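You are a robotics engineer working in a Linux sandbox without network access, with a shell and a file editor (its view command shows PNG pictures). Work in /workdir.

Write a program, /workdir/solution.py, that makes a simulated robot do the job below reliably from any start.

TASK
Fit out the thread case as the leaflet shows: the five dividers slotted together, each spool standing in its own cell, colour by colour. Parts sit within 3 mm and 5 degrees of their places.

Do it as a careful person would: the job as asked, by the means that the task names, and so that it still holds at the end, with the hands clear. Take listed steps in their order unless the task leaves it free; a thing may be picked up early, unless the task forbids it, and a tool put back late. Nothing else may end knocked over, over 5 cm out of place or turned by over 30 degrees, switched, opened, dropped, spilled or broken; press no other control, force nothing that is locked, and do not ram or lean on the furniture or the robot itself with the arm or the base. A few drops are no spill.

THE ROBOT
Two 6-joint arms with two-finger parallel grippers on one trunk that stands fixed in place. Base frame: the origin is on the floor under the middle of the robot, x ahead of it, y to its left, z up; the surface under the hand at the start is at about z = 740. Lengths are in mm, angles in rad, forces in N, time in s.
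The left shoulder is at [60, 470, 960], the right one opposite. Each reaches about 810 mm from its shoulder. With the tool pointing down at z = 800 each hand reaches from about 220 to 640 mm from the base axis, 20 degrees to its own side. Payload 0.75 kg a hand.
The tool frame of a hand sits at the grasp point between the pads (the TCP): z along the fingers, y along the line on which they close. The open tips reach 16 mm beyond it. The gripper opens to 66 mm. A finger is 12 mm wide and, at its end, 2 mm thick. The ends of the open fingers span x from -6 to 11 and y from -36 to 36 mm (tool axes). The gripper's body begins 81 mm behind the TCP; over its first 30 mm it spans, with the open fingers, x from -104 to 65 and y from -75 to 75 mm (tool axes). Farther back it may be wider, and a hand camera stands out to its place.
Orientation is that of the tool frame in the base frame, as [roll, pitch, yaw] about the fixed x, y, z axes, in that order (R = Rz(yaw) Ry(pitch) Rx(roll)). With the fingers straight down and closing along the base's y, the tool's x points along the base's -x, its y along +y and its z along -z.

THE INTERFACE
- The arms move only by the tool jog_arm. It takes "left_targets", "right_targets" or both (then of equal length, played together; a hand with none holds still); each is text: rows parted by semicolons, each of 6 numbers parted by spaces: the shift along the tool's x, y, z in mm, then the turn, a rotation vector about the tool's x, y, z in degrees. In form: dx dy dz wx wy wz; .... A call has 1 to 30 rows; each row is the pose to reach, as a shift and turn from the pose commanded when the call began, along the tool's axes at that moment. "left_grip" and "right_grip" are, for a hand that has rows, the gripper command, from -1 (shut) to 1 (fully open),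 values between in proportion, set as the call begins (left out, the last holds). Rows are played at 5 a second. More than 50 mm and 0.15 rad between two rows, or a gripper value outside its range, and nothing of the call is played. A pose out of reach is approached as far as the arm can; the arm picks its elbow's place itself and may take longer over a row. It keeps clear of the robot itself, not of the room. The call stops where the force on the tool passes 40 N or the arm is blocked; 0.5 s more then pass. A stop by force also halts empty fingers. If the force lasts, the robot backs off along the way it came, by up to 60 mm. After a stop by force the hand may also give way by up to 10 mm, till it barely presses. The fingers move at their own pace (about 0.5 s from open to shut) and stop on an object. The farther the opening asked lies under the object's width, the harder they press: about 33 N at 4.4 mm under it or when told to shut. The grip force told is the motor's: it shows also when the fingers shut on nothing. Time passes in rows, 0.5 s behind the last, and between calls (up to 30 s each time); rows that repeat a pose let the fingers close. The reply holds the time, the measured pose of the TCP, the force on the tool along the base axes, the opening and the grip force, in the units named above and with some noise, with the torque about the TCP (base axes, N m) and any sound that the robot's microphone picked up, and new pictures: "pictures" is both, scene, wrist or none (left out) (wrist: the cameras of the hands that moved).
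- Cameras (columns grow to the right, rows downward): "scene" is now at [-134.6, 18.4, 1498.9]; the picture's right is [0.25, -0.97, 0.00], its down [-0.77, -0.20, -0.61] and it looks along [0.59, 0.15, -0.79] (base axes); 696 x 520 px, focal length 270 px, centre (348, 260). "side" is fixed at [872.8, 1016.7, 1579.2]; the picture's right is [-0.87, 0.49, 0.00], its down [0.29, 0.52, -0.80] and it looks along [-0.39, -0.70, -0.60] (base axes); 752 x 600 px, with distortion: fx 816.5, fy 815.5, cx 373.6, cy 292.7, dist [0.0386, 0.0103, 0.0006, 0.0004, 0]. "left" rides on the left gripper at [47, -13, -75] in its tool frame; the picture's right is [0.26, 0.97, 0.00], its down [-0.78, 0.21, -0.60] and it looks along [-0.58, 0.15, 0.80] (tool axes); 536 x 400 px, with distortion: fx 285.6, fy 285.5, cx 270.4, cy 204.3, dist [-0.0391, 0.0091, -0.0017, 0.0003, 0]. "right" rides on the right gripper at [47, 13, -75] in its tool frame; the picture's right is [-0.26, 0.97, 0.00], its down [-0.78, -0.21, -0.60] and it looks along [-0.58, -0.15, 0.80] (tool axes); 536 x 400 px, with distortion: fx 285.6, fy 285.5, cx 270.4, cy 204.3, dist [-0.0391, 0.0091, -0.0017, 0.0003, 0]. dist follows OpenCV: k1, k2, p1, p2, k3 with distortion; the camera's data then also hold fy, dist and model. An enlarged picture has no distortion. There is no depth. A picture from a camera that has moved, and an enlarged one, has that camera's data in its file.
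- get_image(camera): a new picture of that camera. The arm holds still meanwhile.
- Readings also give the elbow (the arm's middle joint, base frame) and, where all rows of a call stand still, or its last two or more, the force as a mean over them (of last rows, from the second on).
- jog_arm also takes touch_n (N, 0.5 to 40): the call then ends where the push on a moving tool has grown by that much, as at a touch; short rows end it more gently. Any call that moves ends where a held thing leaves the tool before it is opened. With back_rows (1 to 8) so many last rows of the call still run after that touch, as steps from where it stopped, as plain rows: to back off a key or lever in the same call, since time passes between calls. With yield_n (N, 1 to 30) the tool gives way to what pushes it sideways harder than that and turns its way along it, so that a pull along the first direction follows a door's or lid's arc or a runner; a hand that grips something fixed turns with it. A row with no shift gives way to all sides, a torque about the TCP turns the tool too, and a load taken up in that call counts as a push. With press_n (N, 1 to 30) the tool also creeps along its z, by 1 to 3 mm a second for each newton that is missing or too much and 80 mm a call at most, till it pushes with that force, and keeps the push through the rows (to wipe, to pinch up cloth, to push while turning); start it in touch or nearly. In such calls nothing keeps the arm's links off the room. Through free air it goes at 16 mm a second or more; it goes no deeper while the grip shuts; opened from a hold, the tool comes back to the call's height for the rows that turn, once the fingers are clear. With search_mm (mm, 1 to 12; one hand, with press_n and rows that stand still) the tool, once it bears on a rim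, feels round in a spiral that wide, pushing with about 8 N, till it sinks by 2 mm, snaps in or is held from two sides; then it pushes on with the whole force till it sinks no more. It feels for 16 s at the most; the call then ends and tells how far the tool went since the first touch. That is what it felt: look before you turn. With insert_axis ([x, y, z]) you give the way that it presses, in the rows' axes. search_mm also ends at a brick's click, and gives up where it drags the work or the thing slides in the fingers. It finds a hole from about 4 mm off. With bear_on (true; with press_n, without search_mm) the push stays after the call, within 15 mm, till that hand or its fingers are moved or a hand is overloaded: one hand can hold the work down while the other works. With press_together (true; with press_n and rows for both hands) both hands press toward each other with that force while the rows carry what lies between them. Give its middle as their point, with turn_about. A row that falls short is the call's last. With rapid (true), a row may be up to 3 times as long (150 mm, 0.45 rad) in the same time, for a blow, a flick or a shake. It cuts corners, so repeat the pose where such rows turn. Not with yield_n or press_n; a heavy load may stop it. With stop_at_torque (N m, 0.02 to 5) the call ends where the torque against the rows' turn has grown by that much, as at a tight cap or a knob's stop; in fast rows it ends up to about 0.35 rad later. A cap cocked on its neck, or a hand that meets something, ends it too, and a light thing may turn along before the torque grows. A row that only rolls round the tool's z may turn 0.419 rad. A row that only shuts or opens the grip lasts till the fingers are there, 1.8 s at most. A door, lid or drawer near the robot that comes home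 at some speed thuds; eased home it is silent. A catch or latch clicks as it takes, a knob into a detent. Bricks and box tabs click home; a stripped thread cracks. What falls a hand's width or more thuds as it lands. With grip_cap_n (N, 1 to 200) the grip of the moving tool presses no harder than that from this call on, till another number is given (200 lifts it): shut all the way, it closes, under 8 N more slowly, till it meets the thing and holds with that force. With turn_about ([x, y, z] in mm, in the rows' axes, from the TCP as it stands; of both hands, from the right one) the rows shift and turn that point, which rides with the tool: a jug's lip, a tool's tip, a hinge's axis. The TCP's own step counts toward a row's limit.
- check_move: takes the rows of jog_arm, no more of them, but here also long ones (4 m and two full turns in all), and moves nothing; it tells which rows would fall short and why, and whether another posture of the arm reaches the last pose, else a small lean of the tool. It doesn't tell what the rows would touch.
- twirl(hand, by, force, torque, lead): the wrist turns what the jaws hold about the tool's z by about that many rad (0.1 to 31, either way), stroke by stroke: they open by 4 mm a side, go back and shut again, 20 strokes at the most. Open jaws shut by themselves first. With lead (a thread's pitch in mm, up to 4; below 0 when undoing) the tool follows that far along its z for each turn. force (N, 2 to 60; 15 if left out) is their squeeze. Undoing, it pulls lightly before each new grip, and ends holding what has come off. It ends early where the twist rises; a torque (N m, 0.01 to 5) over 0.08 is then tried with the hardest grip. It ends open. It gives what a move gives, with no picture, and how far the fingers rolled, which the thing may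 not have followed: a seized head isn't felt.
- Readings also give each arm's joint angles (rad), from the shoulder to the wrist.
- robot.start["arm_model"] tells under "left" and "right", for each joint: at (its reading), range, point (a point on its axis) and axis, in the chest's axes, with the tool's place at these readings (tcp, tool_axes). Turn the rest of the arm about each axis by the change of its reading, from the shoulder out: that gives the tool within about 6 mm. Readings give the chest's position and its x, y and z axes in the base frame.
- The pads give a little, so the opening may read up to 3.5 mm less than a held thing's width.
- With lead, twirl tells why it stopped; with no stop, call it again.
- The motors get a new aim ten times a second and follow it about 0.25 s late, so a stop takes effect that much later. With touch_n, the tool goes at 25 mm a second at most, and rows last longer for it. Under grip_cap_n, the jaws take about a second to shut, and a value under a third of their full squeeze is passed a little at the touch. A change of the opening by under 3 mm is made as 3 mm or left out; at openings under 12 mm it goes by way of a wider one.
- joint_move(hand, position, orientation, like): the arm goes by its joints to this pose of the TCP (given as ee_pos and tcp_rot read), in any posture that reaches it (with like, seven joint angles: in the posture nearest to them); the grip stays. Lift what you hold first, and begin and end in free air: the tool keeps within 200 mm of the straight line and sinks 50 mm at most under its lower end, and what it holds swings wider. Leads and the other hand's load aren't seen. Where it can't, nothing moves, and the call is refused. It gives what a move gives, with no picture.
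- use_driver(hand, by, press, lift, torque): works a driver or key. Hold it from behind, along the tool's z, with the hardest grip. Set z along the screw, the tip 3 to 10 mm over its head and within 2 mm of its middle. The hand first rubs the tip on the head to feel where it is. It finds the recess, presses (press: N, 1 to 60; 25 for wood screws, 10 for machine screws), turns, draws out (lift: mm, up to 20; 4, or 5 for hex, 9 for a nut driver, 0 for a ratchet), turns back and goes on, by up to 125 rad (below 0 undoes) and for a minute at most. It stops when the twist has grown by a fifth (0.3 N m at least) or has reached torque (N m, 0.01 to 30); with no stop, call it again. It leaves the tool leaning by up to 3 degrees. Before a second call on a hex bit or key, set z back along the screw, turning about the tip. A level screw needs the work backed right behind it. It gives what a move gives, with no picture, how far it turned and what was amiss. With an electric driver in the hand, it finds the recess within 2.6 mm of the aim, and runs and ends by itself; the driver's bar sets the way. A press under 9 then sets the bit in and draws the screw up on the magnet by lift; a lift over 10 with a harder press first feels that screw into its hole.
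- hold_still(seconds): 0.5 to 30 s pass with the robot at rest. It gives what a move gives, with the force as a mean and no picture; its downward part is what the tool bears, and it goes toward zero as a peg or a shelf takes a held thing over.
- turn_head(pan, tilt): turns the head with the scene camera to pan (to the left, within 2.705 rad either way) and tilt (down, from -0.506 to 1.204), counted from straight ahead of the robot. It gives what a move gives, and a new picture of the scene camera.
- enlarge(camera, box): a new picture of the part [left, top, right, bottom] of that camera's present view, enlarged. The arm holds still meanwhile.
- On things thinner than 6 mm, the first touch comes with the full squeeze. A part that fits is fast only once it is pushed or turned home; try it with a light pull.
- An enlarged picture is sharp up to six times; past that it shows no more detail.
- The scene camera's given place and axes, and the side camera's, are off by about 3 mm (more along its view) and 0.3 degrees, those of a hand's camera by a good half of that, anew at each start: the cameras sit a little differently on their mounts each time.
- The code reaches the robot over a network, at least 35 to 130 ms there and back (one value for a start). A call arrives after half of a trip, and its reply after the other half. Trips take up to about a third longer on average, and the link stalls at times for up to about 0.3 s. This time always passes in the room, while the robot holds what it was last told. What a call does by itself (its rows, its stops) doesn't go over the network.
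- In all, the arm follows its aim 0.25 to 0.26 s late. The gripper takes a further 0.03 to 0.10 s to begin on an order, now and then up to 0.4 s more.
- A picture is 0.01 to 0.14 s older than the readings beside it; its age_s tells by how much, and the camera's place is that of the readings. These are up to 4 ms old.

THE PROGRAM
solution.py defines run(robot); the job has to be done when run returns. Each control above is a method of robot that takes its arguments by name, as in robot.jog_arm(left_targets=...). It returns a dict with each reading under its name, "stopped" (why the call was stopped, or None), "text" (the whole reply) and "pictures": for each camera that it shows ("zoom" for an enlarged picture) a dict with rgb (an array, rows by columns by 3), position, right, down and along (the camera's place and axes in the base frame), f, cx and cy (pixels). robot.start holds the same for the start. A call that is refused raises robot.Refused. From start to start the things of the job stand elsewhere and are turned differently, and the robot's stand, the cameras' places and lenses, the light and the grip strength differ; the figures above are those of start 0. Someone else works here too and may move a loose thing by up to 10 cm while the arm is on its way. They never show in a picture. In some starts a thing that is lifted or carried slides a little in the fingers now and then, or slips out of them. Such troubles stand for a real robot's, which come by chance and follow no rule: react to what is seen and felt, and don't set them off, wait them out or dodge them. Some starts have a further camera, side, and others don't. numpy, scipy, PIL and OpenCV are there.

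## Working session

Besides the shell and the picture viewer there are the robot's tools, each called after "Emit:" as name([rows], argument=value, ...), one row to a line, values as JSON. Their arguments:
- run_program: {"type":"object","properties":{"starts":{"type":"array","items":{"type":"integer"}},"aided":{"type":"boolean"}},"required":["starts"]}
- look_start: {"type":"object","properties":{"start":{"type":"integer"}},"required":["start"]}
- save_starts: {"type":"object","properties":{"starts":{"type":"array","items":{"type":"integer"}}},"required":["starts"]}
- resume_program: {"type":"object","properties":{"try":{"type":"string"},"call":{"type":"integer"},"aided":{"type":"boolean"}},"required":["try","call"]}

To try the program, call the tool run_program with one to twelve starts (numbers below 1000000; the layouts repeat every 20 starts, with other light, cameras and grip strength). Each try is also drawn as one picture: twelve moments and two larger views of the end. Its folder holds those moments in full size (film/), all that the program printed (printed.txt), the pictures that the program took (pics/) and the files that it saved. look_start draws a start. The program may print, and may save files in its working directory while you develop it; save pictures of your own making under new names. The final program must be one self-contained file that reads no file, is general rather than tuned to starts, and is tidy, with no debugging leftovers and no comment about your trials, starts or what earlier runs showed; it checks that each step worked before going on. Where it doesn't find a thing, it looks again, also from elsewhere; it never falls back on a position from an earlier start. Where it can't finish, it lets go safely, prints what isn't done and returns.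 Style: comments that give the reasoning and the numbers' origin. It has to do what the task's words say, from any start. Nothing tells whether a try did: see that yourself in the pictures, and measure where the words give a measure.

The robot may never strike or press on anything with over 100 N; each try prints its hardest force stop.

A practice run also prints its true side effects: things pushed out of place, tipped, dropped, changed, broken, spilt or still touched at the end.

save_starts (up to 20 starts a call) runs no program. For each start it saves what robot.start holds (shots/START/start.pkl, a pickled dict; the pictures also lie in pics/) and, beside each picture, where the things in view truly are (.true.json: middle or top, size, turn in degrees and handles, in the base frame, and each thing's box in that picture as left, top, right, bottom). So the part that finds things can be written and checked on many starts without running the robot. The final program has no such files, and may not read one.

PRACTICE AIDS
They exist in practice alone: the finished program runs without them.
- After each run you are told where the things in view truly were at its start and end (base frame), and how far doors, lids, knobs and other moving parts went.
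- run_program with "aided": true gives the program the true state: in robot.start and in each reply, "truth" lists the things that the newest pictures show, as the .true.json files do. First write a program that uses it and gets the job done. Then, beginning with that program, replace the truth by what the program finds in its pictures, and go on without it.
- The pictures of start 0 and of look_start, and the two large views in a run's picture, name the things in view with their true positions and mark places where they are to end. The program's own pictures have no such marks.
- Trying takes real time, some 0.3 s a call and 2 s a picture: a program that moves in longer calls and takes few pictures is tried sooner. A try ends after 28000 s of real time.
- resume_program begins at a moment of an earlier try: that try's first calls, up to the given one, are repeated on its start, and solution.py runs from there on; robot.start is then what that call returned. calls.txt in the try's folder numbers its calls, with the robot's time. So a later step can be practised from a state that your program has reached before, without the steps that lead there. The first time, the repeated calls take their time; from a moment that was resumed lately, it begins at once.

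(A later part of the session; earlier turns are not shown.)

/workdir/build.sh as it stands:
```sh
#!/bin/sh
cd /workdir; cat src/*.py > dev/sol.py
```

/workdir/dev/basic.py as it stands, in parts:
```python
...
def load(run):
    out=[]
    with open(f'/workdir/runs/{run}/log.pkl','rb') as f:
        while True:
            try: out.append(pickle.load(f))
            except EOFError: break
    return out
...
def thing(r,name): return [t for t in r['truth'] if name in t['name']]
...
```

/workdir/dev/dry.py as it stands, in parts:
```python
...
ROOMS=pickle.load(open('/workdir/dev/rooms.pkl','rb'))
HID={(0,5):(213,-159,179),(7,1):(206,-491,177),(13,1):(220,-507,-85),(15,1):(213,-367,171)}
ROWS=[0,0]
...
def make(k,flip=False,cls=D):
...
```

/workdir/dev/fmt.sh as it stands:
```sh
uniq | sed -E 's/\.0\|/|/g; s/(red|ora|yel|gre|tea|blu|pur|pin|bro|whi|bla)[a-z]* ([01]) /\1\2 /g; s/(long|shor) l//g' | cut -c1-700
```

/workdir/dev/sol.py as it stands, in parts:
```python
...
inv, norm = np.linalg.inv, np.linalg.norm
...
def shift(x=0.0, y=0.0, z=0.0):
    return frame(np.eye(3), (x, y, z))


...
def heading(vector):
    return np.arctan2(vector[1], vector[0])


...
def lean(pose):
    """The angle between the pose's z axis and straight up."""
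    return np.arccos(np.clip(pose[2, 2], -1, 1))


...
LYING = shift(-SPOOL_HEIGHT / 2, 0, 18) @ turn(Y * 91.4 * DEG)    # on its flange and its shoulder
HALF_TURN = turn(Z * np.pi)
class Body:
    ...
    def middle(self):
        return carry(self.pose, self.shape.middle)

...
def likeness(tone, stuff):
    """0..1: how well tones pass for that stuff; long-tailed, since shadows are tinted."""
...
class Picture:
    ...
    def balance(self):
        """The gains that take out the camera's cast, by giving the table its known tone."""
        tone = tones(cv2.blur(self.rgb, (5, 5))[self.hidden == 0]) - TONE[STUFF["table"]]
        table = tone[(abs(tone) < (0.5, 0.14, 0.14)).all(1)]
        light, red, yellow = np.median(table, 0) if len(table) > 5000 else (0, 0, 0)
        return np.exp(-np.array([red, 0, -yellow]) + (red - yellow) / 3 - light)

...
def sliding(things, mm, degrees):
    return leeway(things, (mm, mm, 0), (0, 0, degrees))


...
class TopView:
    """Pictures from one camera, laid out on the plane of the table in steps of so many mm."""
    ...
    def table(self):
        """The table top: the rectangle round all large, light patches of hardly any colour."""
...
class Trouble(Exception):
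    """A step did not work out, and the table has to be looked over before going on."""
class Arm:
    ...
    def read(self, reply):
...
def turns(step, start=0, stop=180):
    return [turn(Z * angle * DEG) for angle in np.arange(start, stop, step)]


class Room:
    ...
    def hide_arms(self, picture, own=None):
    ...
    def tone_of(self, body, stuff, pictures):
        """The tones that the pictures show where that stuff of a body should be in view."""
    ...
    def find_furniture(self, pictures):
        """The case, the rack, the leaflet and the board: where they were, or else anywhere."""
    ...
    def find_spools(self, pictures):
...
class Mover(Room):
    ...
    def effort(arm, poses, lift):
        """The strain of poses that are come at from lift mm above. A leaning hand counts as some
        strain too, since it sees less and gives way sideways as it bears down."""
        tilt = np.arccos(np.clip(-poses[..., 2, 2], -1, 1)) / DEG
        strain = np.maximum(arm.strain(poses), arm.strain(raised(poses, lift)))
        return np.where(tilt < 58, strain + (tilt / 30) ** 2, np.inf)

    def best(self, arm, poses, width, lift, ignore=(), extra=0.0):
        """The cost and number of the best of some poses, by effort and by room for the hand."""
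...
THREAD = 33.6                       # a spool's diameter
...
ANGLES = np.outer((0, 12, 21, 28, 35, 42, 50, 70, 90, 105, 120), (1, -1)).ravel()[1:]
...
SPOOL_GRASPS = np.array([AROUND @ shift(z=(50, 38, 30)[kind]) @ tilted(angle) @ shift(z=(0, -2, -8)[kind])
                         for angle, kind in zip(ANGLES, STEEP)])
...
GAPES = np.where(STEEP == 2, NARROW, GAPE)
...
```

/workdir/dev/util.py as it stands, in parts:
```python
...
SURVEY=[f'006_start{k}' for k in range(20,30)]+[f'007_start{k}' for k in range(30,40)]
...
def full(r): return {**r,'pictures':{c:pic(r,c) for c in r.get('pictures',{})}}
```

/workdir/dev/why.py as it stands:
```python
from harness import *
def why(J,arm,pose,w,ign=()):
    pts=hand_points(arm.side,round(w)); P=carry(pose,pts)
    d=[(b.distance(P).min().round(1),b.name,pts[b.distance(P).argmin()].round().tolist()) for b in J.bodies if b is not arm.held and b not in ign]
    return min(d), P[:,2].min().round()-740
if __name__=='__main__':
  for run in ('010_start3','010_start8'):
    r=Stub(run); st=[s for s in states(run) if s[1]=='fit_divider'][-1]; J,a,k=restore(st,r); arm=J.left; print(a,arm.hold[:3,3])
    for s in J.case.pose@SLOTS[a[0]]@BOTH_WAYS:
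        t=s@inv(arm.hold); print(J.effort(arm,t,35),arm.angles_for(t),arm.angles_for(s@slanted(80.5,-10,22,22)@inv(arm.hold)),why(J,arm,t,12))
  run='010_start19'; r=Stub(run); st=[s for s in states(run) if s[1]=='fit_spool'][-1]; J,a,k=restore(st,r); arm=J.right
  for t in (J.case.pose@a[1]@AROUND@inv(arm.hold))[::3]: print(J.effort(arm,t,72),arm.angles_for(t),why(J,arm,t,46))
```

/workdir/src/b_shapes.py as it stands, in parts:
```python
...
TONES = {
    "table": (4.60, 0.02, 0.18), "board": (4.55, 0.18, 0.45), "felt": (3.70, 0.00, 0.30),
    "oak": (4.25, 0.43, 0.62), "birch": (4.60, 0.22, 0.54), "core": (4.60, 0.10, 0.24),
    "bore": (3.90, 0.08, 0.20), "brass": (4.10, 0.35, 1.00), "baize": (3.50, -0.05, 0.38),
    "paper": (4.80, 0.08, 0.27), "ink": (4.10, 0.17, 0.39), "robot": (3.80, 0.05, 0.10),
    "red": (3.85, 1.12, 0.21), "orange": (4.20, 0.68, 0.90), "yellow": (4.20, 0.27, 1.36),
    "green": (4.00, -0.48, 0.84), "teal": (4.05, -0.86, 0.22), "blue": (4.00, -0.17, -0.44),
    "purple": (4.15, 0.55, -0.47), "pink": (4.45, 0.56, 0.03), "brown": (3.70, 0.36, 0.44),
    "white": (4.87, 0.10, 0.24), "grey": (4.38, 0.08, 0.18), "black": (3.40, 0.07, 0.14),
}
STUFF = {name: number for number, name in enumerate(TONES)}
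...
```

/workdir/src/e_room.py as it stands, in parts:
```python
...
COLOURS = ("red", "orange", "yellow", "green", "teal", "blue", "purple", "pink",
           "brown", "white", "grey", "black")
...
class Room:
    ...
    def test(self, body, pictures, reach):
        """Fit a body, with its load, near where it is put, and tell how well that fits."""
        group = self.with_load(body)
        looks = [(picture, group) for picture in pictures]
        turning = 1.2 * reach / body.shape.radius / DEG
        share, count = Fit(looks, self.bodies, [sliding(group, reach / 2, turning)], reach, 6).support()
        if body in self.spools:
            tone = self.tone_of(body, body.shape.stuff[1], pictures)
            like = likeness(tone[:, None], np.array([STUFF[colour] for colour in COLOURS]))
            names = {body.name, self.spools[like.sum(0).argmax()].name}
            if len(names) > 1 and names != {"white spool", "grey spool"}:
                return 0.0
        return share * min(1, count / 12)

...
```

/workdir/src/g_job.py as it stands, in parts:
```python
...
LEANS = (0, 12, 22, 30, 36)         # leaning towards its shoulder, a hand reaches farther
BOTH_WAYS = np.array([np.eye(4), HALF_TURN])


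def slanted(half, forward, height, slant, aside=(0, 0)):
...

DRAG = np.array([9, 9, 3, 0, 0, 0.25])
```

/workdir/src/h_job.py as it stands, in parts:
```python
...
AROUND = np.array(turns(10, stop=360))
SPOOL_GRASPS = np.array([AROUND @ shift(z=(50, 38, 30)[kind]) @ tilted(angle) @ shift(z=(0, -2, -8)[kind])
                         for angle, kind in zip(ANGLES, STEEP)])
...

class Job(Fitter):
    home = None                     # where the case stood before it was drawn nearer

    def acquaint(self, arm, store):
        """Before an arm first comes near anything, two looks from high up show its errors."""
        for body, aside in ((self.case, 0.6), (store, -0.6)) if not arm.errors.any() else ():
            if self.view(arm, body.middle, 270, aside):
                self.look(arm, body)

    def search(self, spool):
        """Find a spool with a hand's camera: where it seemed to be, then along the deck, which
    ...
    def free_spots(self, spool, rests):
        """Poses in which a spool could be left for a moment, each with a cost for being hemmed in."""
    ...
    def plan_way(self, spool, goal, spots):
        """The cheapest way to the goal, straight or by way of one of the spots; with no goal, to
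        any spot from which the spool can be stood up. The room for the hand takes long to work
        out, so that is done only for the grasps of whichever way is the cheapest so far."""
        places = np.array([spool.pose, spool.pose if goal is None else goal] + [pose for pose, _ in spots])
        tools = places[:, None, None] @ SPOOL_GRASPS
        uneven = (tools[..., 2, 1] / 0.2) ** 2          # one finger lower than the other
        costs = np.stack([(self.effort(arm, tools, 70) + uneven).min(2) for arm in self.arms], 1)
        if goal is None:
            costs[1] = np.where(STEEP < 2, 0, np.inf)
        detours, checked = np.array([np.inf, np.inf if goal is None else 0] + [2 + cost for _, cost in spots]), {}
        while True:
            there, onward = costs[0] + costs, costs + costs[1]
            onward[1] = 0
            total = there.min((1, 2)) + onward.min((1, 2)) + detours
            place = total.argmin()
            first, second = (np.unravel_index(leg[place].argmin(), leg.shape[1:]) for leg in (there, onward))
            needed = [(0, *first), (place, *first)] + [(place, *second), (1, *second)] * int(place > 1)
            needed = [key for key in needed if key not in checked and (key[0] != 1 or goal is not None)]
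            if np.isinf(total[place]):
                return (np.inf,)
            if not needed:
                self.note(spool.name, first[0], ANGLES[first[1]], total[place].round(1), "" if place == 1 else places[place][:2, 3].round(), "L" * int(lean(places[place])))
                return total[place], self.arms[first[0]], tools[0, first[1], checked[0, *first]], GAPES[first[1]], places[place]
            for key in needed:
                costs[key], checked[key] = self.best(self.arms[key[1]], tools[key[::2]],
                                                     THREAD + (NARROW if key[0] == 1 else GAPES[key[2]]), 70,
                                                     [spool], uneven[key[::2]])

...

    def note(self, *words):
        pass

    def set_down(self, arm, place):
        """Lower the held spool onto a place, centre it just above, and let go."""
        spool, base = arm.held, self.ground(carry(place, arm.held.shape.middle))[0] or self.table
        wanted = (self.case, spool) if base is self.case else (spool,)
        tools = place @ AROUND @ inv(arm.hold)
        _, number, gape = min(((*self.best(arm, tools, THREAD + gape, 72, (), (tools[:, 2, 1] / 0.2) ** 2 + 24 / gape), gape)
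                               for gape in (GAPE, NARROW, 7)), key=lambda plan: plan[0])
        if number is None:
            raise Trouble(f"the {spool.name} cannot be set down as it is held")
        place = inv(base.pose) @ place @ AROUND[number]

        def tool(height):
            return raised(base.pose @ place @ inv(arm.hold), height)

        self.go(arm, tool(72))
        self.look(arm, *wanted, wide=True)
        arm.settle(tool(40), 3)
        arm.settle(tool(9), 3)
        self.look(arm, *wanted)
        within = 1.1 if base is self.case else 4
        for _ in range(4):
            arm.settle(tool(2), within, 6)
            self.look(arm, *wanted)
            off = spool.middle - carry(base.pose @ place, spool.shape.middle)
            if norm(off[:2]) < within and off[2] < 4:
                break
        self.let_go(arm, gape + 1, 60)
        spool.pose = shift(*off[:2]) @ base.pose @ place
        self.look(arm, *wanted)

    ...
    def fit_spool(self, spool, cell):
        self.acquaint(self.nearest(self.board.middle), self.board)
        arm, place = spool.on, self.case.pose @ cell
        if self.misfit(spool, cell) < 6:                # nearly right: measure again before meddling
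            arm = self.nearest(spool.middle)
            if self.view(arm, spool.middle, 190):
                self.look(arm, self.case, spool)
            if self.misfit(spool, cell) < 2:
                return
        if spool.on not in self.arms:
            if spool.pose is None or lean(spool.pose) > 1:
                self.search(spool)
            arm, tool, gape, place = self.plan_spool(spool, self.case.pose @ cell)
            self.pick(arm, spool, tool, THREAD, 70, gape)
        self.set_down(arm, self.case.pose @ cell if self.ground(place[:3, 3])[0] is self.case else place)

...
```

```bash
cd /workdir/dev && cat > t1.py <<'E'
from dry import *
from why import why
for k in (7,):
    J=make(k); sp=J.spools[10]; arm=J.right
    tools=sp.pose@SPOOL_GRASPS
    un=(tools[...,2,1]/0.2)**2
    e=J.effort(arm,tools,70)+un
    print(k,sp.middle.round(),sp.pose[:3,2],sp.on and sp.on.name)
    for i,a in enumerate(ANGLES):
        if np.isfinite(e[i].min()):
            c,n=J.best(arm,tools[i],THREAD+GAPES[i],70,[sp],un[i]); m=e[i].argmin()
            print(' ',a,e[i].min().round(1),round(c,1),why(J,arm,tools[i,m if n is None else n],THREAD+GAPES[i],[sp]))
E
python t1.py; cat t_find.py; cat util.py | head -60
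```

```text
7 [ 232. -399.  757.] [ 0.02 -1.   -0.02] None
  35 4.5 inf ((np.float64(-20.7), 'deck', [14.0, -75.0, -81.0]), np.float64(-26.0))
  42 4.2 inf ((np.float64(-22.3), 'deck', [0.0, -75.0, -81.0]), np.float64(-6.0))
  -42 7.4 inf ((np.float64(-5.5), 'deck', [28.0, 75.0, -81.0]), np.float64(-4.0))
  50 3.5 inf ((np.float64(-13.0), 'deck', [-28.0, -75.0, -81.0]), np.float64(-1.0))
  -50 6.0 inf ((np.float64(-3.9), 'board', [0.0, -31.0, 5.0]), np.float64(-5.0))
  70 1.7 inf ((np.float64(-0.0), 'board', [-6.0, 26.0, 11.0]), np.float64(4.0))
  -70 1.7 inf ((np.float64(-0.0), 'board', [6.0, -26.0, 11.0]), np.float64(4.0))
  90 1.1 inf ((np.float64(0.7), 'board', [-5.0, 24.0, 16.0]), np.float64(5.0))
  -90 1.1 inf ((np.float64(0.7), 'board', [5.0, -24.0, 16.0]), np.float64(5.0))
  105 1.1 inf ((np.float64(0.3), 'board', [-5.0, 24.0, 16.0]), np.float64(4.0))
  -105 0.5 inf ((np.float64(-8.4), 'deck', [-28.0, 59.0, -69.0]), np.float64(8.0))
  120 2.3 inf ((np.float64(-3.2), 'blue spool', [28.0, 33.0, -57.0]), np.float64(4.0))
  -120 0.9 inf ((np.float64(-12.0), 'deck', [-28.0, 75.0, -81.0]), np.float64(8.0))
from util import *
import types
for k in map(int,sys.argv[1:]):
    L=load(SURVEY[k]); r=L[0][3]; R=Room(types.SimpleNamespace(start=full(r)))
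    for a in R.arms: a.read(L[3][3])
    P=[R.hide_arms(Picture(pic(L[n][3]),R.balance['scene'])) for n in (3,7,5,4,6)]
    t=time.time(); R.table=TopView(P[:1],8).table(); out=[]
    D=thing(r,'divider'); S=thing(r,'spool')
    truth={'case':case_T(r),'rack':shift(*np.mean([t['centre'] for t in D],0))@turn(Z*D[0]['yaw']*DEG),'board':shift(*(np.array(S[0]['centre'])+S[3]['centre'])/2)@turn(Z*(S[0]['yaw']+90)*DEG)}
    try: R.find_furniture(P[1:])
    except Trouble as e: print(k,e); continue
    for n in truth:
        e=tw(getattr(R,n).pose,truth[n]); out+=[np.r_[e[:2],(e[5]+90)%180-90].round()]
    t1=time.time()-t; R.find_spools(P[4:]); t2=time.time()-t
    print(k,*out,np.array([R.test(b,P[1:],2) for b in R.bodies[:4]]),round(t1,1),round(t2,1))
    print('    ',' '.join('-' if s.pose is None else '%.0f%s'%(100*R.test(s,P[4:],2),'L'*int(lean(s.pose)>1))+('/%.0f'%norm(s.middle-S[i]['centre']) if i<10 else '') for i,s in enumerate(R.spools)))
import os; os.environ['OPENBLAS_NUM_THREADS']='1'
import sys; sys.path[:0]=['/workdir/dev','/workdir']
import basic, sol, time, pickle
from basic import load,pic,meas,Kin,joints,case_T,thing
from sol import *
from sheet import sheet
from plot import plot
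np.set_printoptions(precision=2,suppress=True,linewidth=200)
def draw(p,edges,scale=2,crop=None):
    im=p.rgb[...,::-1].copy(); im=255*(im/255)**.75; im[p.hidden>0]=im[p.hidden>0]*.6+(70,0,0)
    im=cv2.resize(im.astype(np.uint8),None,fx=scale,fy=scale,interpolation=cv2.INTER_CUBIC)
    for e in edges:
        if e.picture is not p or not e.count: continue
        px=p.project(carry(e.body.pose,e.local))[0]
        for u,m,c in zip(px,getattr(e,'met',np.ones(e.count,bool)),e.crease):
            cv2.circle(im,tuple(int(v*16) for v in (u+.5)*scale-.5),20,((255,255,0) if c else (0,255,0)) if m else (0,0,255),-1,cv2.LINE_AA,4)
    if crop is not None: im=im[int(crop[1]*scale):int(crop[3]*scale),int(crop[0]*scale):int(crop[2]*scale)]
    return im
def tw(A,B): t=twist_to(A,B); t[3:]/=DEG; return t
def hide_fingers(p,tool,w):
    for s in(-1,1):
        for rings in (((17.5,6.5,3),(-46,22,27)),((-43,27,26),(-52,31,27),(-62,30,30),(-70,25,40))):
            p.hide(carry(tool,[(sx*x,s*(w/2+y),z) for z,x,t in rings for sx in(-1,1) for y in(-1.5,t)]))
def edge_resid(fits,fold=(1,1,0),minn=25,name=None,reach=1.9):
    """mean 3D offset of each class of box edges"""
    from collections import defaultdict
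    D=defaultdict(list)
    for p,body,bodies in fits:
        e=Edges(p,body,bodies,reach,3)
        if not e.count: continue
        J=e.slopes([Freedom([body],body.pose,1,0)]); k=(e.weight*np.exp(-.5*(e.place/e.reach[:,None])**2)).argmax(1); i=np.arange(e.count)
        vals=[np.unique(np.round(np.r_[body.shape.low[:,a],body.shape.high[:,a]].astype(float),2)) for a in range(3)]
        for l,j,s,w,c in zip(e.local,J,e.place[i,k],e.weight[i,k],e.crease):
            if w<.15: continue
            ax=abs(j).argmin(); sg=np.where(np.array(fold)>0,np.sign(l)+(l==0),1)
            key=tuple('*' if a==ax else round(float(l[a]*sg[a]),1) for a in range(3))
            D[key].append(np.r_[j*sg,s,c])
    for key in sorted(D,key=str):
        A=np.array(D[key])
        if len(A)<minn: continue
        w=np.ones(len(A))
        for it in range(8):
            H=(A[:,:3].T*w)@A[:,:3]+np.eye(3)*3; x=np.linalg.solve(H,(A[:,:3].T*w)@A[:,3]); r=A[:,3]-A[:,:3]@x; w=1/(1+(r/.7)**2)
        print(key,len(A),'crease %.1f'%A[:,4].mean(),'off',x,'mad px %.2f'%np.median(abs(r)))
def grav(K,q):
    A,J=K.fk(q,True); ax=J[3:].T; tau=np.zeros(6); B=np.eye(4); pts=[]
    for j in range(6):
        pts.append(B[:3,:3]@K.pt[j]+B[:3,3]); R=basic.rv(K.ax[j]*(q[j]-K.at[j])); B=B@basic.T(R,K.pt[j]-R@K.pt[j])
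    for m,P,last in ((1.3,pts[2],2),(1.0,pts[4],3),(.9,A[:3,3]-110*A[:3,2],5)):
        for j in range(last): tau[j]+=np.cross(P-pts[j],[0,0,-9.81*m/1000])@ax[j]
    return tau
SURVEY=[f'006_start{k}' for k in range(20,30)]+[f'007_start{k}' for k in range(30,40)]
def gam(im): return (255*(np.clip(im[...,::-1],0,255)/255)**.75).astype(np.uint8)
COL='red orange yellow green teal blue purple pink brown white grey black'.split()
import types
def full(r): return {**r,'pictures':{c:pic(r,c) for c in r.get('pictures',{})}}
```

```bash
cd /workdir && python - <<'E'
p='src/h_job.py'; s=open(p).read()
s=s.replace("shift(z=(0, -2, -8)[kind])","shift(z=(0, -2, -9)[kind])")
s=s.replace('''    def note(self, *words):
''','''    def plan_held(self, arm, goal):
        """Where a spool that is in the hand already can go as it is held: best into its cell."""
        spots = [(goal, -12)] + self.free_spots(arm.held, [np.eye(4), *turns(45, stop=360) @ LYING])
        tools = np.array([pose for pose, _ in spots])[:, None] @ AROUND @ inv(arm.hold)
        extra = uneven(tools) + np.c_[[cost + 5 * lean(pose) for pose, cost in spots]]
        _, number = self.best(arm, np.concatenate(tools), THREAD + 7, 72, (), extra.ravel())
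        if number is None:
            raise Trouble(f"the {arm.held.name} cannot be set down as it is held")
        return spots[number // len(AROUND)][0]

    def note(self, *words):
''')
s=s.replace('''        uneven = (tools[..., 2, 1] / 0.2) ** 2          # one finger lower than the other
''','')
s=s.replace("(self.effort(arm, tools, 70) + uneven).min(2)","(self.effort(arm, tools, 70) + uneven(tools)).min(2)").replace("[spool], uneven[key[::2]])","[spool], uneven(tools[key[::2]]))")
s=s.replace("(tools[:, 2, 1] / 0.2) ** 2 + 24 / gape","uneven(tools) + 24 / gape")
s=s.replace('''

class Job(Fitter):''','''

def uneven(tools):
    """The cost of having one finger lower than the other."""
    return (tools[..., 2, 1] / 0.2) ** 2


class Job(Fitter):''')
s=s.replace('''        arm, place = spool.on, self.case.pose @ cell
''','')
s=s.replace('''        if spool.on not in self.arms:
            if spool.pose is None or lean''','''        if spool.on in self.arms:
            arm, place = spool.on, self.plan_held(spool.on, self.case.pose @ cell)
        else:
            if spool.pose is None or lean''')
open(p,'w').write(s)
p='src/g_job.py'; s=open(p).read()
s=s.replace('''

DRAG = np.array([9, 9, 3, 0, 0, 0.25])
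''','''
''').replace('''BOTH_WAYS = np.array([np.eye(4), HALF_TURN])
''','''BOTH_WAYS = np.array([np.eye(4), HALF_TURN])
DRAG = np.array([9, 9, 3, 0, 0, 0.25])      # the most to pull with: twice what the case needs
''')
open(p,'w').write(s)
p='dev/dry.py'; s=open(p).read()
s=s.replace("(7,1):(206,-491,177),","(7,1):(206,-491,177),(7,10):(205,-395,177),")
open(p,'w').write(s)
E
./build.sh; cd dev; (python t_find.py 0 1 2 3 4 5 6 7 8 9 >o1; python dry.py 7 10 | sh fmt.sh >>o1) & (python t_find.py 10 11 12 13 14 15 16 17 18 19 > o2;  python dry.py 9 16 | sh fmt.sh >>o2); wait; cat o1 o2
```

```text
0 [4. 1. 1.] [4. 3. 0.] [4. 1. 0.] [0.92 0.7  0.93 0.75] 3.5 5.4
     92/6 86/5 91/6 88/5 87/6 52L/18 91/6 92/6 90/5 81/6 89 91
1 [ 5.  1. -1.] [ 7.  2. -0.] [ 4.  2. -0.] [0.88 0.47 0.94 0.63] 4.2 5.6
     89/6 86/4 88/6 87/5 78/7 94/5 91/5 84/6 93/6 81/6 90 88
2 [ 2. -1. -1.] [ 7.  1. -1.] [-1. -1. -0.] [0.88 0.64 0.94 0.65] 3.3 4.6
     88/3 87/3 89/3 89/2 88/4 88/2 89/2 91/3 85/2 83/3 87 85
3 [ 3. -1. -0.] [ 4. -1. -0.] [ 2. -3. -0.] [0.79 0.66 0.93 0.73] 3.5 5.1
     86/5 90/4 89/6 86/4 86/6 82L/3 92/4 90/6 87/4 81/5 89 89
4 [ 3. -3.  1.] [ 3. -3.  0.] [ 4. -5. -0.] [0.84 0.62 0.91 0.73] 3.6 5.7
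     87/9 83/8 88/8 88/8 85/10 88/6 90/8 88/9 86/7 81/7 90 56L
5 [ 6.  0. -1.] [ 7.  3. -0.] [ 4. -1. -0.] [0.8  0.46 0.94 0.74] 3.6 4.9
     86/6 89/4 93/7 90/5 74/9 90/4 88/5 91/7 88/5 86/6 89 87
6 [-4.  3.  0.] [-5.  3. -0.] [-3.  1.  0.] [0.91 0.61 0.94 0.65] 3.9 5.2
     91/2 88/2 88/3 90/2 85/2 88/2 87/1 95/2 92/2 81/2 89 88
7 [-3. -2.  0.] [-3. -2.  0.] [-2. -2. -0.] [0.84 0.75 0.88 0.72] 3.3 6.1
     91/4 - 86/3 90/3 87/4 86/3 88/4 89/3 87/3 73/11 35L 84
8 [ 5. -1.  0.] [ 4. -2. -0.] [ 7. -3.  0.] [0.84 0.7  0.94 0.75] 3.3 5.1
     86/10 92L/9 89/9 90/9 73/11 86/8 88/10 89/10 88/9 82/9 88 89
9 [ 3. -2. -0.] [ 4. -3.  0.] [ 3. -2. -0.] [0.89 0.66 0.93 0.64] 3.4 5.5
     90/5 88/4 94L/6 83/4 86/5 89/4 90/4 93/5 88/4 80/5 87 92L
== 7 [5.4, inf, 6.0, inf, inf]
case r 0 78|DRAG [-60.  60.   0.]| 12 26| 22 26| 12 0| 22 0| 30 52|case r 0 -78|DRAG [ 40. -40.   0.]|red1 12 1.7|ora1 -105 6.0 [ 510. -540.] L|ora1 -35 8.2|yel1 -12 1.7|gre1 -12 1.7|tea1 12 1.7|blu1 -12 1.7|pur1 -12 1.7|pin1 12 1.7|bro1 12 1.7|whi1 -12 1.7|gre1 -105 6.1 [ 459. -591.] L|gre1 50 9.0 [ 510. -420.]|gre1 -12 1.7|bla1 -12 1.7 cpu 35 sim 694
== 10 [0.7, 6.5, 2.3, 1.5, 0.7]
case l 0 26|DRAG [-16.  28.   0.]| 0 -26| 0 -26| 0 0| 0 0| 0 0|red1 12 1.7|ora1 12 1.7|yel1 12 1.7|gre1 12 1.7|tea1 90 4.0 [ 459. -501.] L|tea1 50 9.4 [ 540. -480.]|tea1 21 2.3|blu1 -105 8.3 [ 489. -501.] L|blu1 50 8.8 [ 540. -480.]|blu1 12 1.7|pur1 12 1.7|pin1 12 1.7|bro1 28 3.6|whi1 21 2.4|gre1 12 1.8|bla1 12 1.7 cpu 36 sim 638
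10 [ 3.  0. -0.] [2. 0. 0.] [ 3. -1. -0.] [0.9  0.54 0.94 0.63] 3.7 5.6
     91/5 92/4 91/5 91/5 89L/5 89L/4 89/5 89/5 85/5 83/5 85 90
11 [-6. -2. -1.] [-3. -2. -1.] [-21.  -4. -38.] [0.91 0.58 0.93 0.62] 3.7 5.0
     81/7 87/7 87/6 87/7 80/8 90/6 88/7 93/7 88/6 80/7 90 90
12 [  1. -12.  -1.] [  4. -13.   0.] [  1. -14.  -0.] [0.89 0.66 0.93 0.59] 3.3 4.7
     85/15 89/13 90/15 83/14 72/17 84/13 90/14 90/15 85/14 81/15 83 91
13 [-3.  2.  0.] [-2. -0.  0.] [-5.  3. -0.] [0.81 0.51 0.92 0.53] 4.1 6.2
     90/3 - 94L/5 86/3 84/4 92/3 89/4 94/4 86/3 81/3 88 91
14 [ 5.  6. -0.] [5. 7. 0.] [5. 6. 0.] [0.91 0.54 0.93 0.78] 3.9 5.5
     89/8 88/7 90/9 90/8 76/10 90/8 89/8 88/9 89/8 74/8 90 88L
15 [-3. -3. -0.] [-3. -5.  0.] [-4. -1.  0.] [0.78 0.6  0.9  0.65] 4.2 6.1
     86/2 40L/15 95/3 88/2 84/2 86/2 89/1 91/3 90/2 83/2 92 91
16 [ 1.  1. -0.] [ 1. -0. -0.] [-1.  2.  0.] [0.68 0.65 0.93 0.5 ] 3.9 5.5
     92/2 89/3 84/2 92/3 78/3 83/3 87/3 88/3 87/2 79/2 89 93L
17 [-3. -4. -0.] [-3. -5.  0.] [-4. -5.  0.] [0.88 0.69 0.92 0.61] 3.5 4.7
     84/5 87/5 90/5 83/6 88/5 84/4 86/6 89/5 89/5 80/5 87 90
18 [-9. -8. -1.] [ -8. -10.  -1.] [-9. -6. -0.] [0.57 0.54 0.92 0.63] 4.4 6.0
     87/9 88/8 93L/10 83/8 84/12 88/8 81/8 87/9 89/8 78/9 89 87
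19 [ 6. -2. -1.] [ 9. -2. -0.] [ 3. -2. -0.] [0.78 0.65 0.94 0.63] 2.7 4.1
     87/5 82/5 89/6 87/5 84/5 85/6 90/5 89/5 85/6 81/6 85 90
== 9 [3.9, 1.4, 1.2, 4.9, inf]
case l 0 -108|DRAG [-60.  60.   0.]| 0 26| 0 -26| 0 0| 0 0| 12 0|case l 0 -108|DRAG [ 40. -40.   0.]|red1 21 2.3|ora1 21 2.9|yel1 105 4.7 [ 270. -150.] L|yel1 50 10.2 [ 270. -120.]|yel0 21 2.3|gre1 0 5.0 [ 270. -120.]|gre0 21 2.5|tea1 12 1.7|blu1 12 1.7|pur1 12 2|pin1 21 2.4|bro1 12 1.7|whi1 12 1.7|gre1 12 1.7|bla1 50 9.0 [ 510. -300.]|bla1 12 1.7 cpu 29 sim 691
== 16 [inf, 0.7, 0.7, 0.6, 0.8]
case r 0 -78|DRAG [ -9.  16. -12.]| 0 -26| 0 -26| 0 0| 0 0| 0 0|red1 12 1.7|ora1 12 1.7|yel1 21 2.3|gre1 28 3.6|tea1 12 1.7|blu1 12 1.7|pur1 12 1.7|pin1 21 2.3|bro1 12 1.7|whi1 12 1.7|gre1 12 1.7|bla1 50 9.7 [ 450. -240.]|bla1 12 1.8 cpu 24 sim 561
```

```bash
cd /workdir/dev && cat > t2.py <<'E'
from redo import *
ROOMS=pickle.load(open('rooms.pkl','rb'))
def setup(k):
    L=load(SURVEY[k]); r=L[0][3]; R=Room(types.SimpleNamespace(start=full(r)))
    for a in R.arms: a.read(L[3][3])
    P=[R.hide_arms(Picture(pic(L[n][3]),R.balance['scene'])) for n in (3,7,5,4,6)]
    R.table=TopView(P[:1],8).table(); R.scene=P[0]
    return R,P[1:],r
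if __name__=='__main__':
    T=Room.test
    def test(s,b,p,r):
        a=b.pose; v=T(s,b,p,r)
        if b.name==want: print(a[:2,3].round(),round(heading(a[:3,0])/DEG),round(lean(a)),'->',b.pose[:2,3].round(),round(heading(b.pose[:3,0])/DEG),round(v,2), np.percentile(s.tone_of(b,b.shape.stuff[-1 if want=='board' else 1],p)[:,0],(15,50,85)))
        return v
    Room.test=test
    want='board'; R,P,r=setup(11); R.find_furniture(P); print(thing(r,'spool')[0])
    want='black spool'; R,P,r=setup(4); R.find_furniture(P); R.find_spools(P[3:])
E
python t2.py
```

```text
[ 396. -268.] 10 0 -> [ 394. -266.] 5 0.8 [3.81 4.37 4.71]
{'name': 'cotton spool', 'centre': [461.0, -255.0, 778.0], 'size': [36.0, 36.0, 60.0], 'yaw': 133.0, 'tilt': 0, 'foot_top_z': [748.0, 808.0]}
[ 406. -356.] 0 0 -> [ 403. -355.] 0 0.0 [4.2  4.4  4.57]
[ 545. -427.] 0 0 -> [ 540. -424.] 0 0.0 [3.09 3.4  3.59]
[ 541. -423.] 0 0 -> [ 540. -424.] 0 0.0 [3.09 3.4  3.59]
[ 240. -332.] 0 0 -> [ 243. -328.] 0 0.0 [3.64 4.1  4.26]
[ 545. -289.] 0 0 -> [ 540. -287.] 0 0.0 [4.51 4.81 5.04]
[ 564. -439.] 0 0 -> [ 565. -440.] 0 0.0 [3.49 3.66 4.7 ]
[ 200. -432.] 0 0 -> [ 200. -432.] 0 0.0 [4.07 4.13 4.21]
[ 240. -176.] 0 0 -> [ 240. -176.] 0 0.0 [4.1  4.12 4.15]
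[ 240. -172.] 0 0 -> [ 240. -172.] 0 0.0 [4.1  4.13 4.15]
[ 427. -377.] -45 2 -> [ 430. -375.] -36 0.0 [4.17 4.35 4.57]
[ 385. -335.] 135 2 -> [ 384. -338.] 139 0.0 [4.26 4.43 4.6 ]
[ 434. -372.] -23 2 -> [ 431. -373.] -33 0.0 [4.13 4.35 4.57]
[ 378. -349.] 158 2 -> [ 381. -345.] 154 0.0 [4.26 4.46 4.59]
[ 530. -439.] 180 2 -> [ 524. -439.] 175 0.42 [3.31 3.54 3.72]
[ 590. -439.] 0 2 -> [ 591. -440.] 3 0.0 [3.3  3.58 4.5 ]
[ 534. -443.] 180 2 -> [ 532. -445.] 175 0.0 [3.38 3.6  4.59]
[ 594. -443.] 0 2 -> [ 594. -443.] 0 0.27 [3.33 3.59 4.46]
[ 580. -447.] -23 2 -> [ 577. -447.] -31 0.6 [3.19 3.46 3.63]
[ 525. -424.] 158 2 -> [ 526. -423.] 155 0.47 [3.42 3.55 3.67]
[ 388. -356.] 180 2 -> [ 385. -355.] -178 0.0 [4.27 4.45 4.59]
[ 448. -356.] 0 2 -> [ 446. -355.] -3 0.0 [4.25 4.45 4.6 ]
[ 576. -304.] -23 2 -> [ 572. -301.] -24 0.0 [4.46 4.74 5.02]
[ 521. -281.] 158 2 -> [ 523. -281.] 159 0.0 [4.67 4.9  5.1 ]
[ 222. -320.] 180 2 -> [ 220. -319.] 179 0.0 [3.51 3.77 4.07]
[ 282. -320.] 0 2 -> [ 282. -319.] 4 0.0 [3.53 3.86 4.15]
[ 224. -331.] -158 2 -> [ 223. -333.] -152 0.0 [3.55 3.76 4.08]
[ 280. -309.] 22 2 -> [ 281. -310.] 28 0.0 [3.54 3.91 4.21]
[ 577. -447.] -31 2 -> [ 577. -447.] -31 0.62 [3.19 3.46 3.63]
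```

```bash
cd /workdir/dev && cat > t3.py <<'E'
from t2 import *
M=[]
for k in range(20):
    R,P,r=setup(k)
    for b,p in zip((R.case,R.rack,R.board,R.leaflet,*R.dividers,*R.spools),ROOMS[k]['poses']): b.pose=p
    row=[]
    for s in R.spools:
        if s.pose is None: row.append([np.nan]*5); continue
        Fit([(P[3],[s])],R.bodies,[sliding([s],4,2)],8,6)
        t=R.tone_of(s,s.shape.stuff[1],P[3:])
        if len(t)<20: row.append([np.nan]*5); continue
        like=likeness(t[:,None],np.array([STUFF[c] for c in COLOURS])).mean(0); i=R.spools.index(s); o=np.delete(np.arange(12),i); j=o[like[o].argmax()]
        row.append([*np.median(t,0),like[i]/like[j],j])
    M.append(row)
M=np.array(M)
for i,c in enumerate(COLOURS): print(c,TONE[STUFF[c]],np.nanmin(M[:,i,:4],0),np.nanmedian(M[:,i,:4],0),np.nanmax(M[:,i,:3],0),COLOURS[int(M[np.nanargmin(M[:,i,3]),i,4])],np.nanargmin(M[:,i,3]))
print(M[4,8:],R.balance)
E
python t3.py
```

```text
red [3.85 1.12 0.21] [ 3.59  1.07  0.17 10.26] [ 3.81  1.14  0.24 20.96] [3.97 1.19 0.29] pink 11
orange [4.2  0.68 0.9 ] [ 3.98  0.65  0.98 10.9 ] [ 4.09  0.68  1.07 14.67] [4.3  0.71 1.16] yellow 1
yellow [4.2  0.27 1.36] [ 4.22  0.18  1.32 11.22] [ 4.33  0.21  1.38 12.98] [4.6  0.25 1.52] orange 11
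green [ 4.   -0.48  0.84] [  3.68  -0.56   0.85 121.66] [  3.87  -0.52   0.93 161.8 ] [ 4.03 -0.48  0.99] orange 9
teal [ 4.05 -0.86  0.22] [ 3.78 -1.01  0.18 12.87] [ 4.03 -0.93  0.24 28.98] [ 4.45 -0.84  0.3 ] green 17
blue [ 4.   -0.17 -0.44] [ 3.82 -0.28 -0.47 27.18] [ 4.03 -0.22 -0.43 43.72] [ 4.17 -0.15 -0.36] purple 17
purple [ 4.15  0.55 -0.47] [ 3.85  0.52 -0.52 25.55] [ 4.06  0.57 -0.46 50.69] [ 4.22  0.62 -0.4 ] pink 2
pink [4.45 0.56 0.03] [ 4.42  0.5  -0.01  4.93] [4.54 0.54 0.05 8.07] [4.71 0.58 0.1 ] purple 18
brown [3.7  0.36 0.44] [3.62 0.32 0.41 3.16] [3.79 0.35 0.47 4.43] [3.92 0.39 0.54] orange 9
white [4.87 0.1  0.24] [4.69 0.01 0.21 1.17] [4.83 0.05 0.26 1.57] [4.99 0.09 0.3 ] grey 18
grey [4.38 0.08 0.18] [ 4.16 -0.01  0.14  0.97] [4.38 0.03 0.2  1.42] [4.55 0.07 0.24] white 17
black [3.4  0.07 0.14] [3.11 0.02 0.15 1.  ] [3.41 0.07 0.24 1.47] [3.57 0.12 0.31] brown 4
[[ 3.75  0.38  0.54  3.23  1.  ]
 [ 4.8   0.07  0.3   2.15 10.  ]
 [ 4.4   0.04  0.23  1.14  9.  ]
 [ 3.4   0.1   0.31  1.    8.  ]] {'scene': array([1.03, 1.05, 1.  ]), 'right': array([0.86, 0.84, 0.81]), 'left': array([0.85, 0.84, 0.82]), 'side': array([0.88, 0.85, 0.8 ])}
```

```bash
cd /workdir && python - <<'E'
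p='src/e_room.py'; s=open(p).read()
s=s.replace('''        if body in self.spools:
            tone = self.tone_of(body, body.shape.stuff[1], pictures)
            like = likeness(tone[:, None], np.array([STUFF[colour] for colour in COLOURS]))
            names = {body.name, self.spools[like.sum(0).argmax()].name}
            if len(names) > 1 and names != {"white spool", "grey spool"}:
                return 0.0
''','''        if body in self.spools and len(tone := self.tone_of(body, body.shape.stuff[1], pictures)):
            off = np.median(tone, 0) - [TONES[colour] for colour in COLOURS]
            names = {body.name, self.spools[norm(off / (0.3, 0.07, 0.1), axis=1).argmin()].name}
            if len(names) > 1 and names != {"white spool", "grey spool"}:
                return 0.0
''')
open(p,'w').write(s)
p='src/b_shapes.py'; s=open(p).read()
s=s.replace('"orange": (4.20, 0.68, 0.90), "yellow": (4.20, 0.27, 1.36)','"orange": (4.15, 0.68, 1.00), "yellow": (4.28, 0.23, 1.37)').replace('"green": (4.00, -0.48, 0.84), "teal": (4.05, -0.86, 0.22), "blue": (4.00, -0.17, -0.44)','"green": (3.92, -0.50, 0.90), "teal": (4.05, -0.90, 0.23), "blue": (4.00, -0.20, -0.44)').replace('"brown": (3.70, 0.36, 0.44)','"brown": (3.75, 0.35, 0.46)').replace('"white": (4.87, 0.10, 0.24), "grey": (4.38, 0.08, 0.18), "black": (3.40, 0.07, 0.14)','"white": (4.85, 0.06, 0.25), "grey": (4.38, 0.05, 0.19), "black": (3.40, 0.07, 0.20)')
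open(p,'w').write(s)
E
./build.sh; cd dev; python t_find.py 4 17 ; df -h /workdir | tail -1; du -sh ../runs
```

```text
4 [ 3. -3.  1.] [ 3. -3.  0.] [ 4. -5. -0.] [0.84 0.62 0.93 0.73] 3.5 4.9
     87/9 83/8 88/8 88/8 85/10 88/6 90/8 88/9 86/7 81/7 90 87
17 [-3. -4. -0.] [-3. -5.  0.] [-4. -5.  0.] [0.88 0.69 0.92 0.61] 3.8 5.1
     84/5 87/5 90/5 82/6 88/5 84/4 86/6 89/5 89/5 80/5 87 90
/dev/vda        252G  2.5G   79G   3% /
929M	../runs
```

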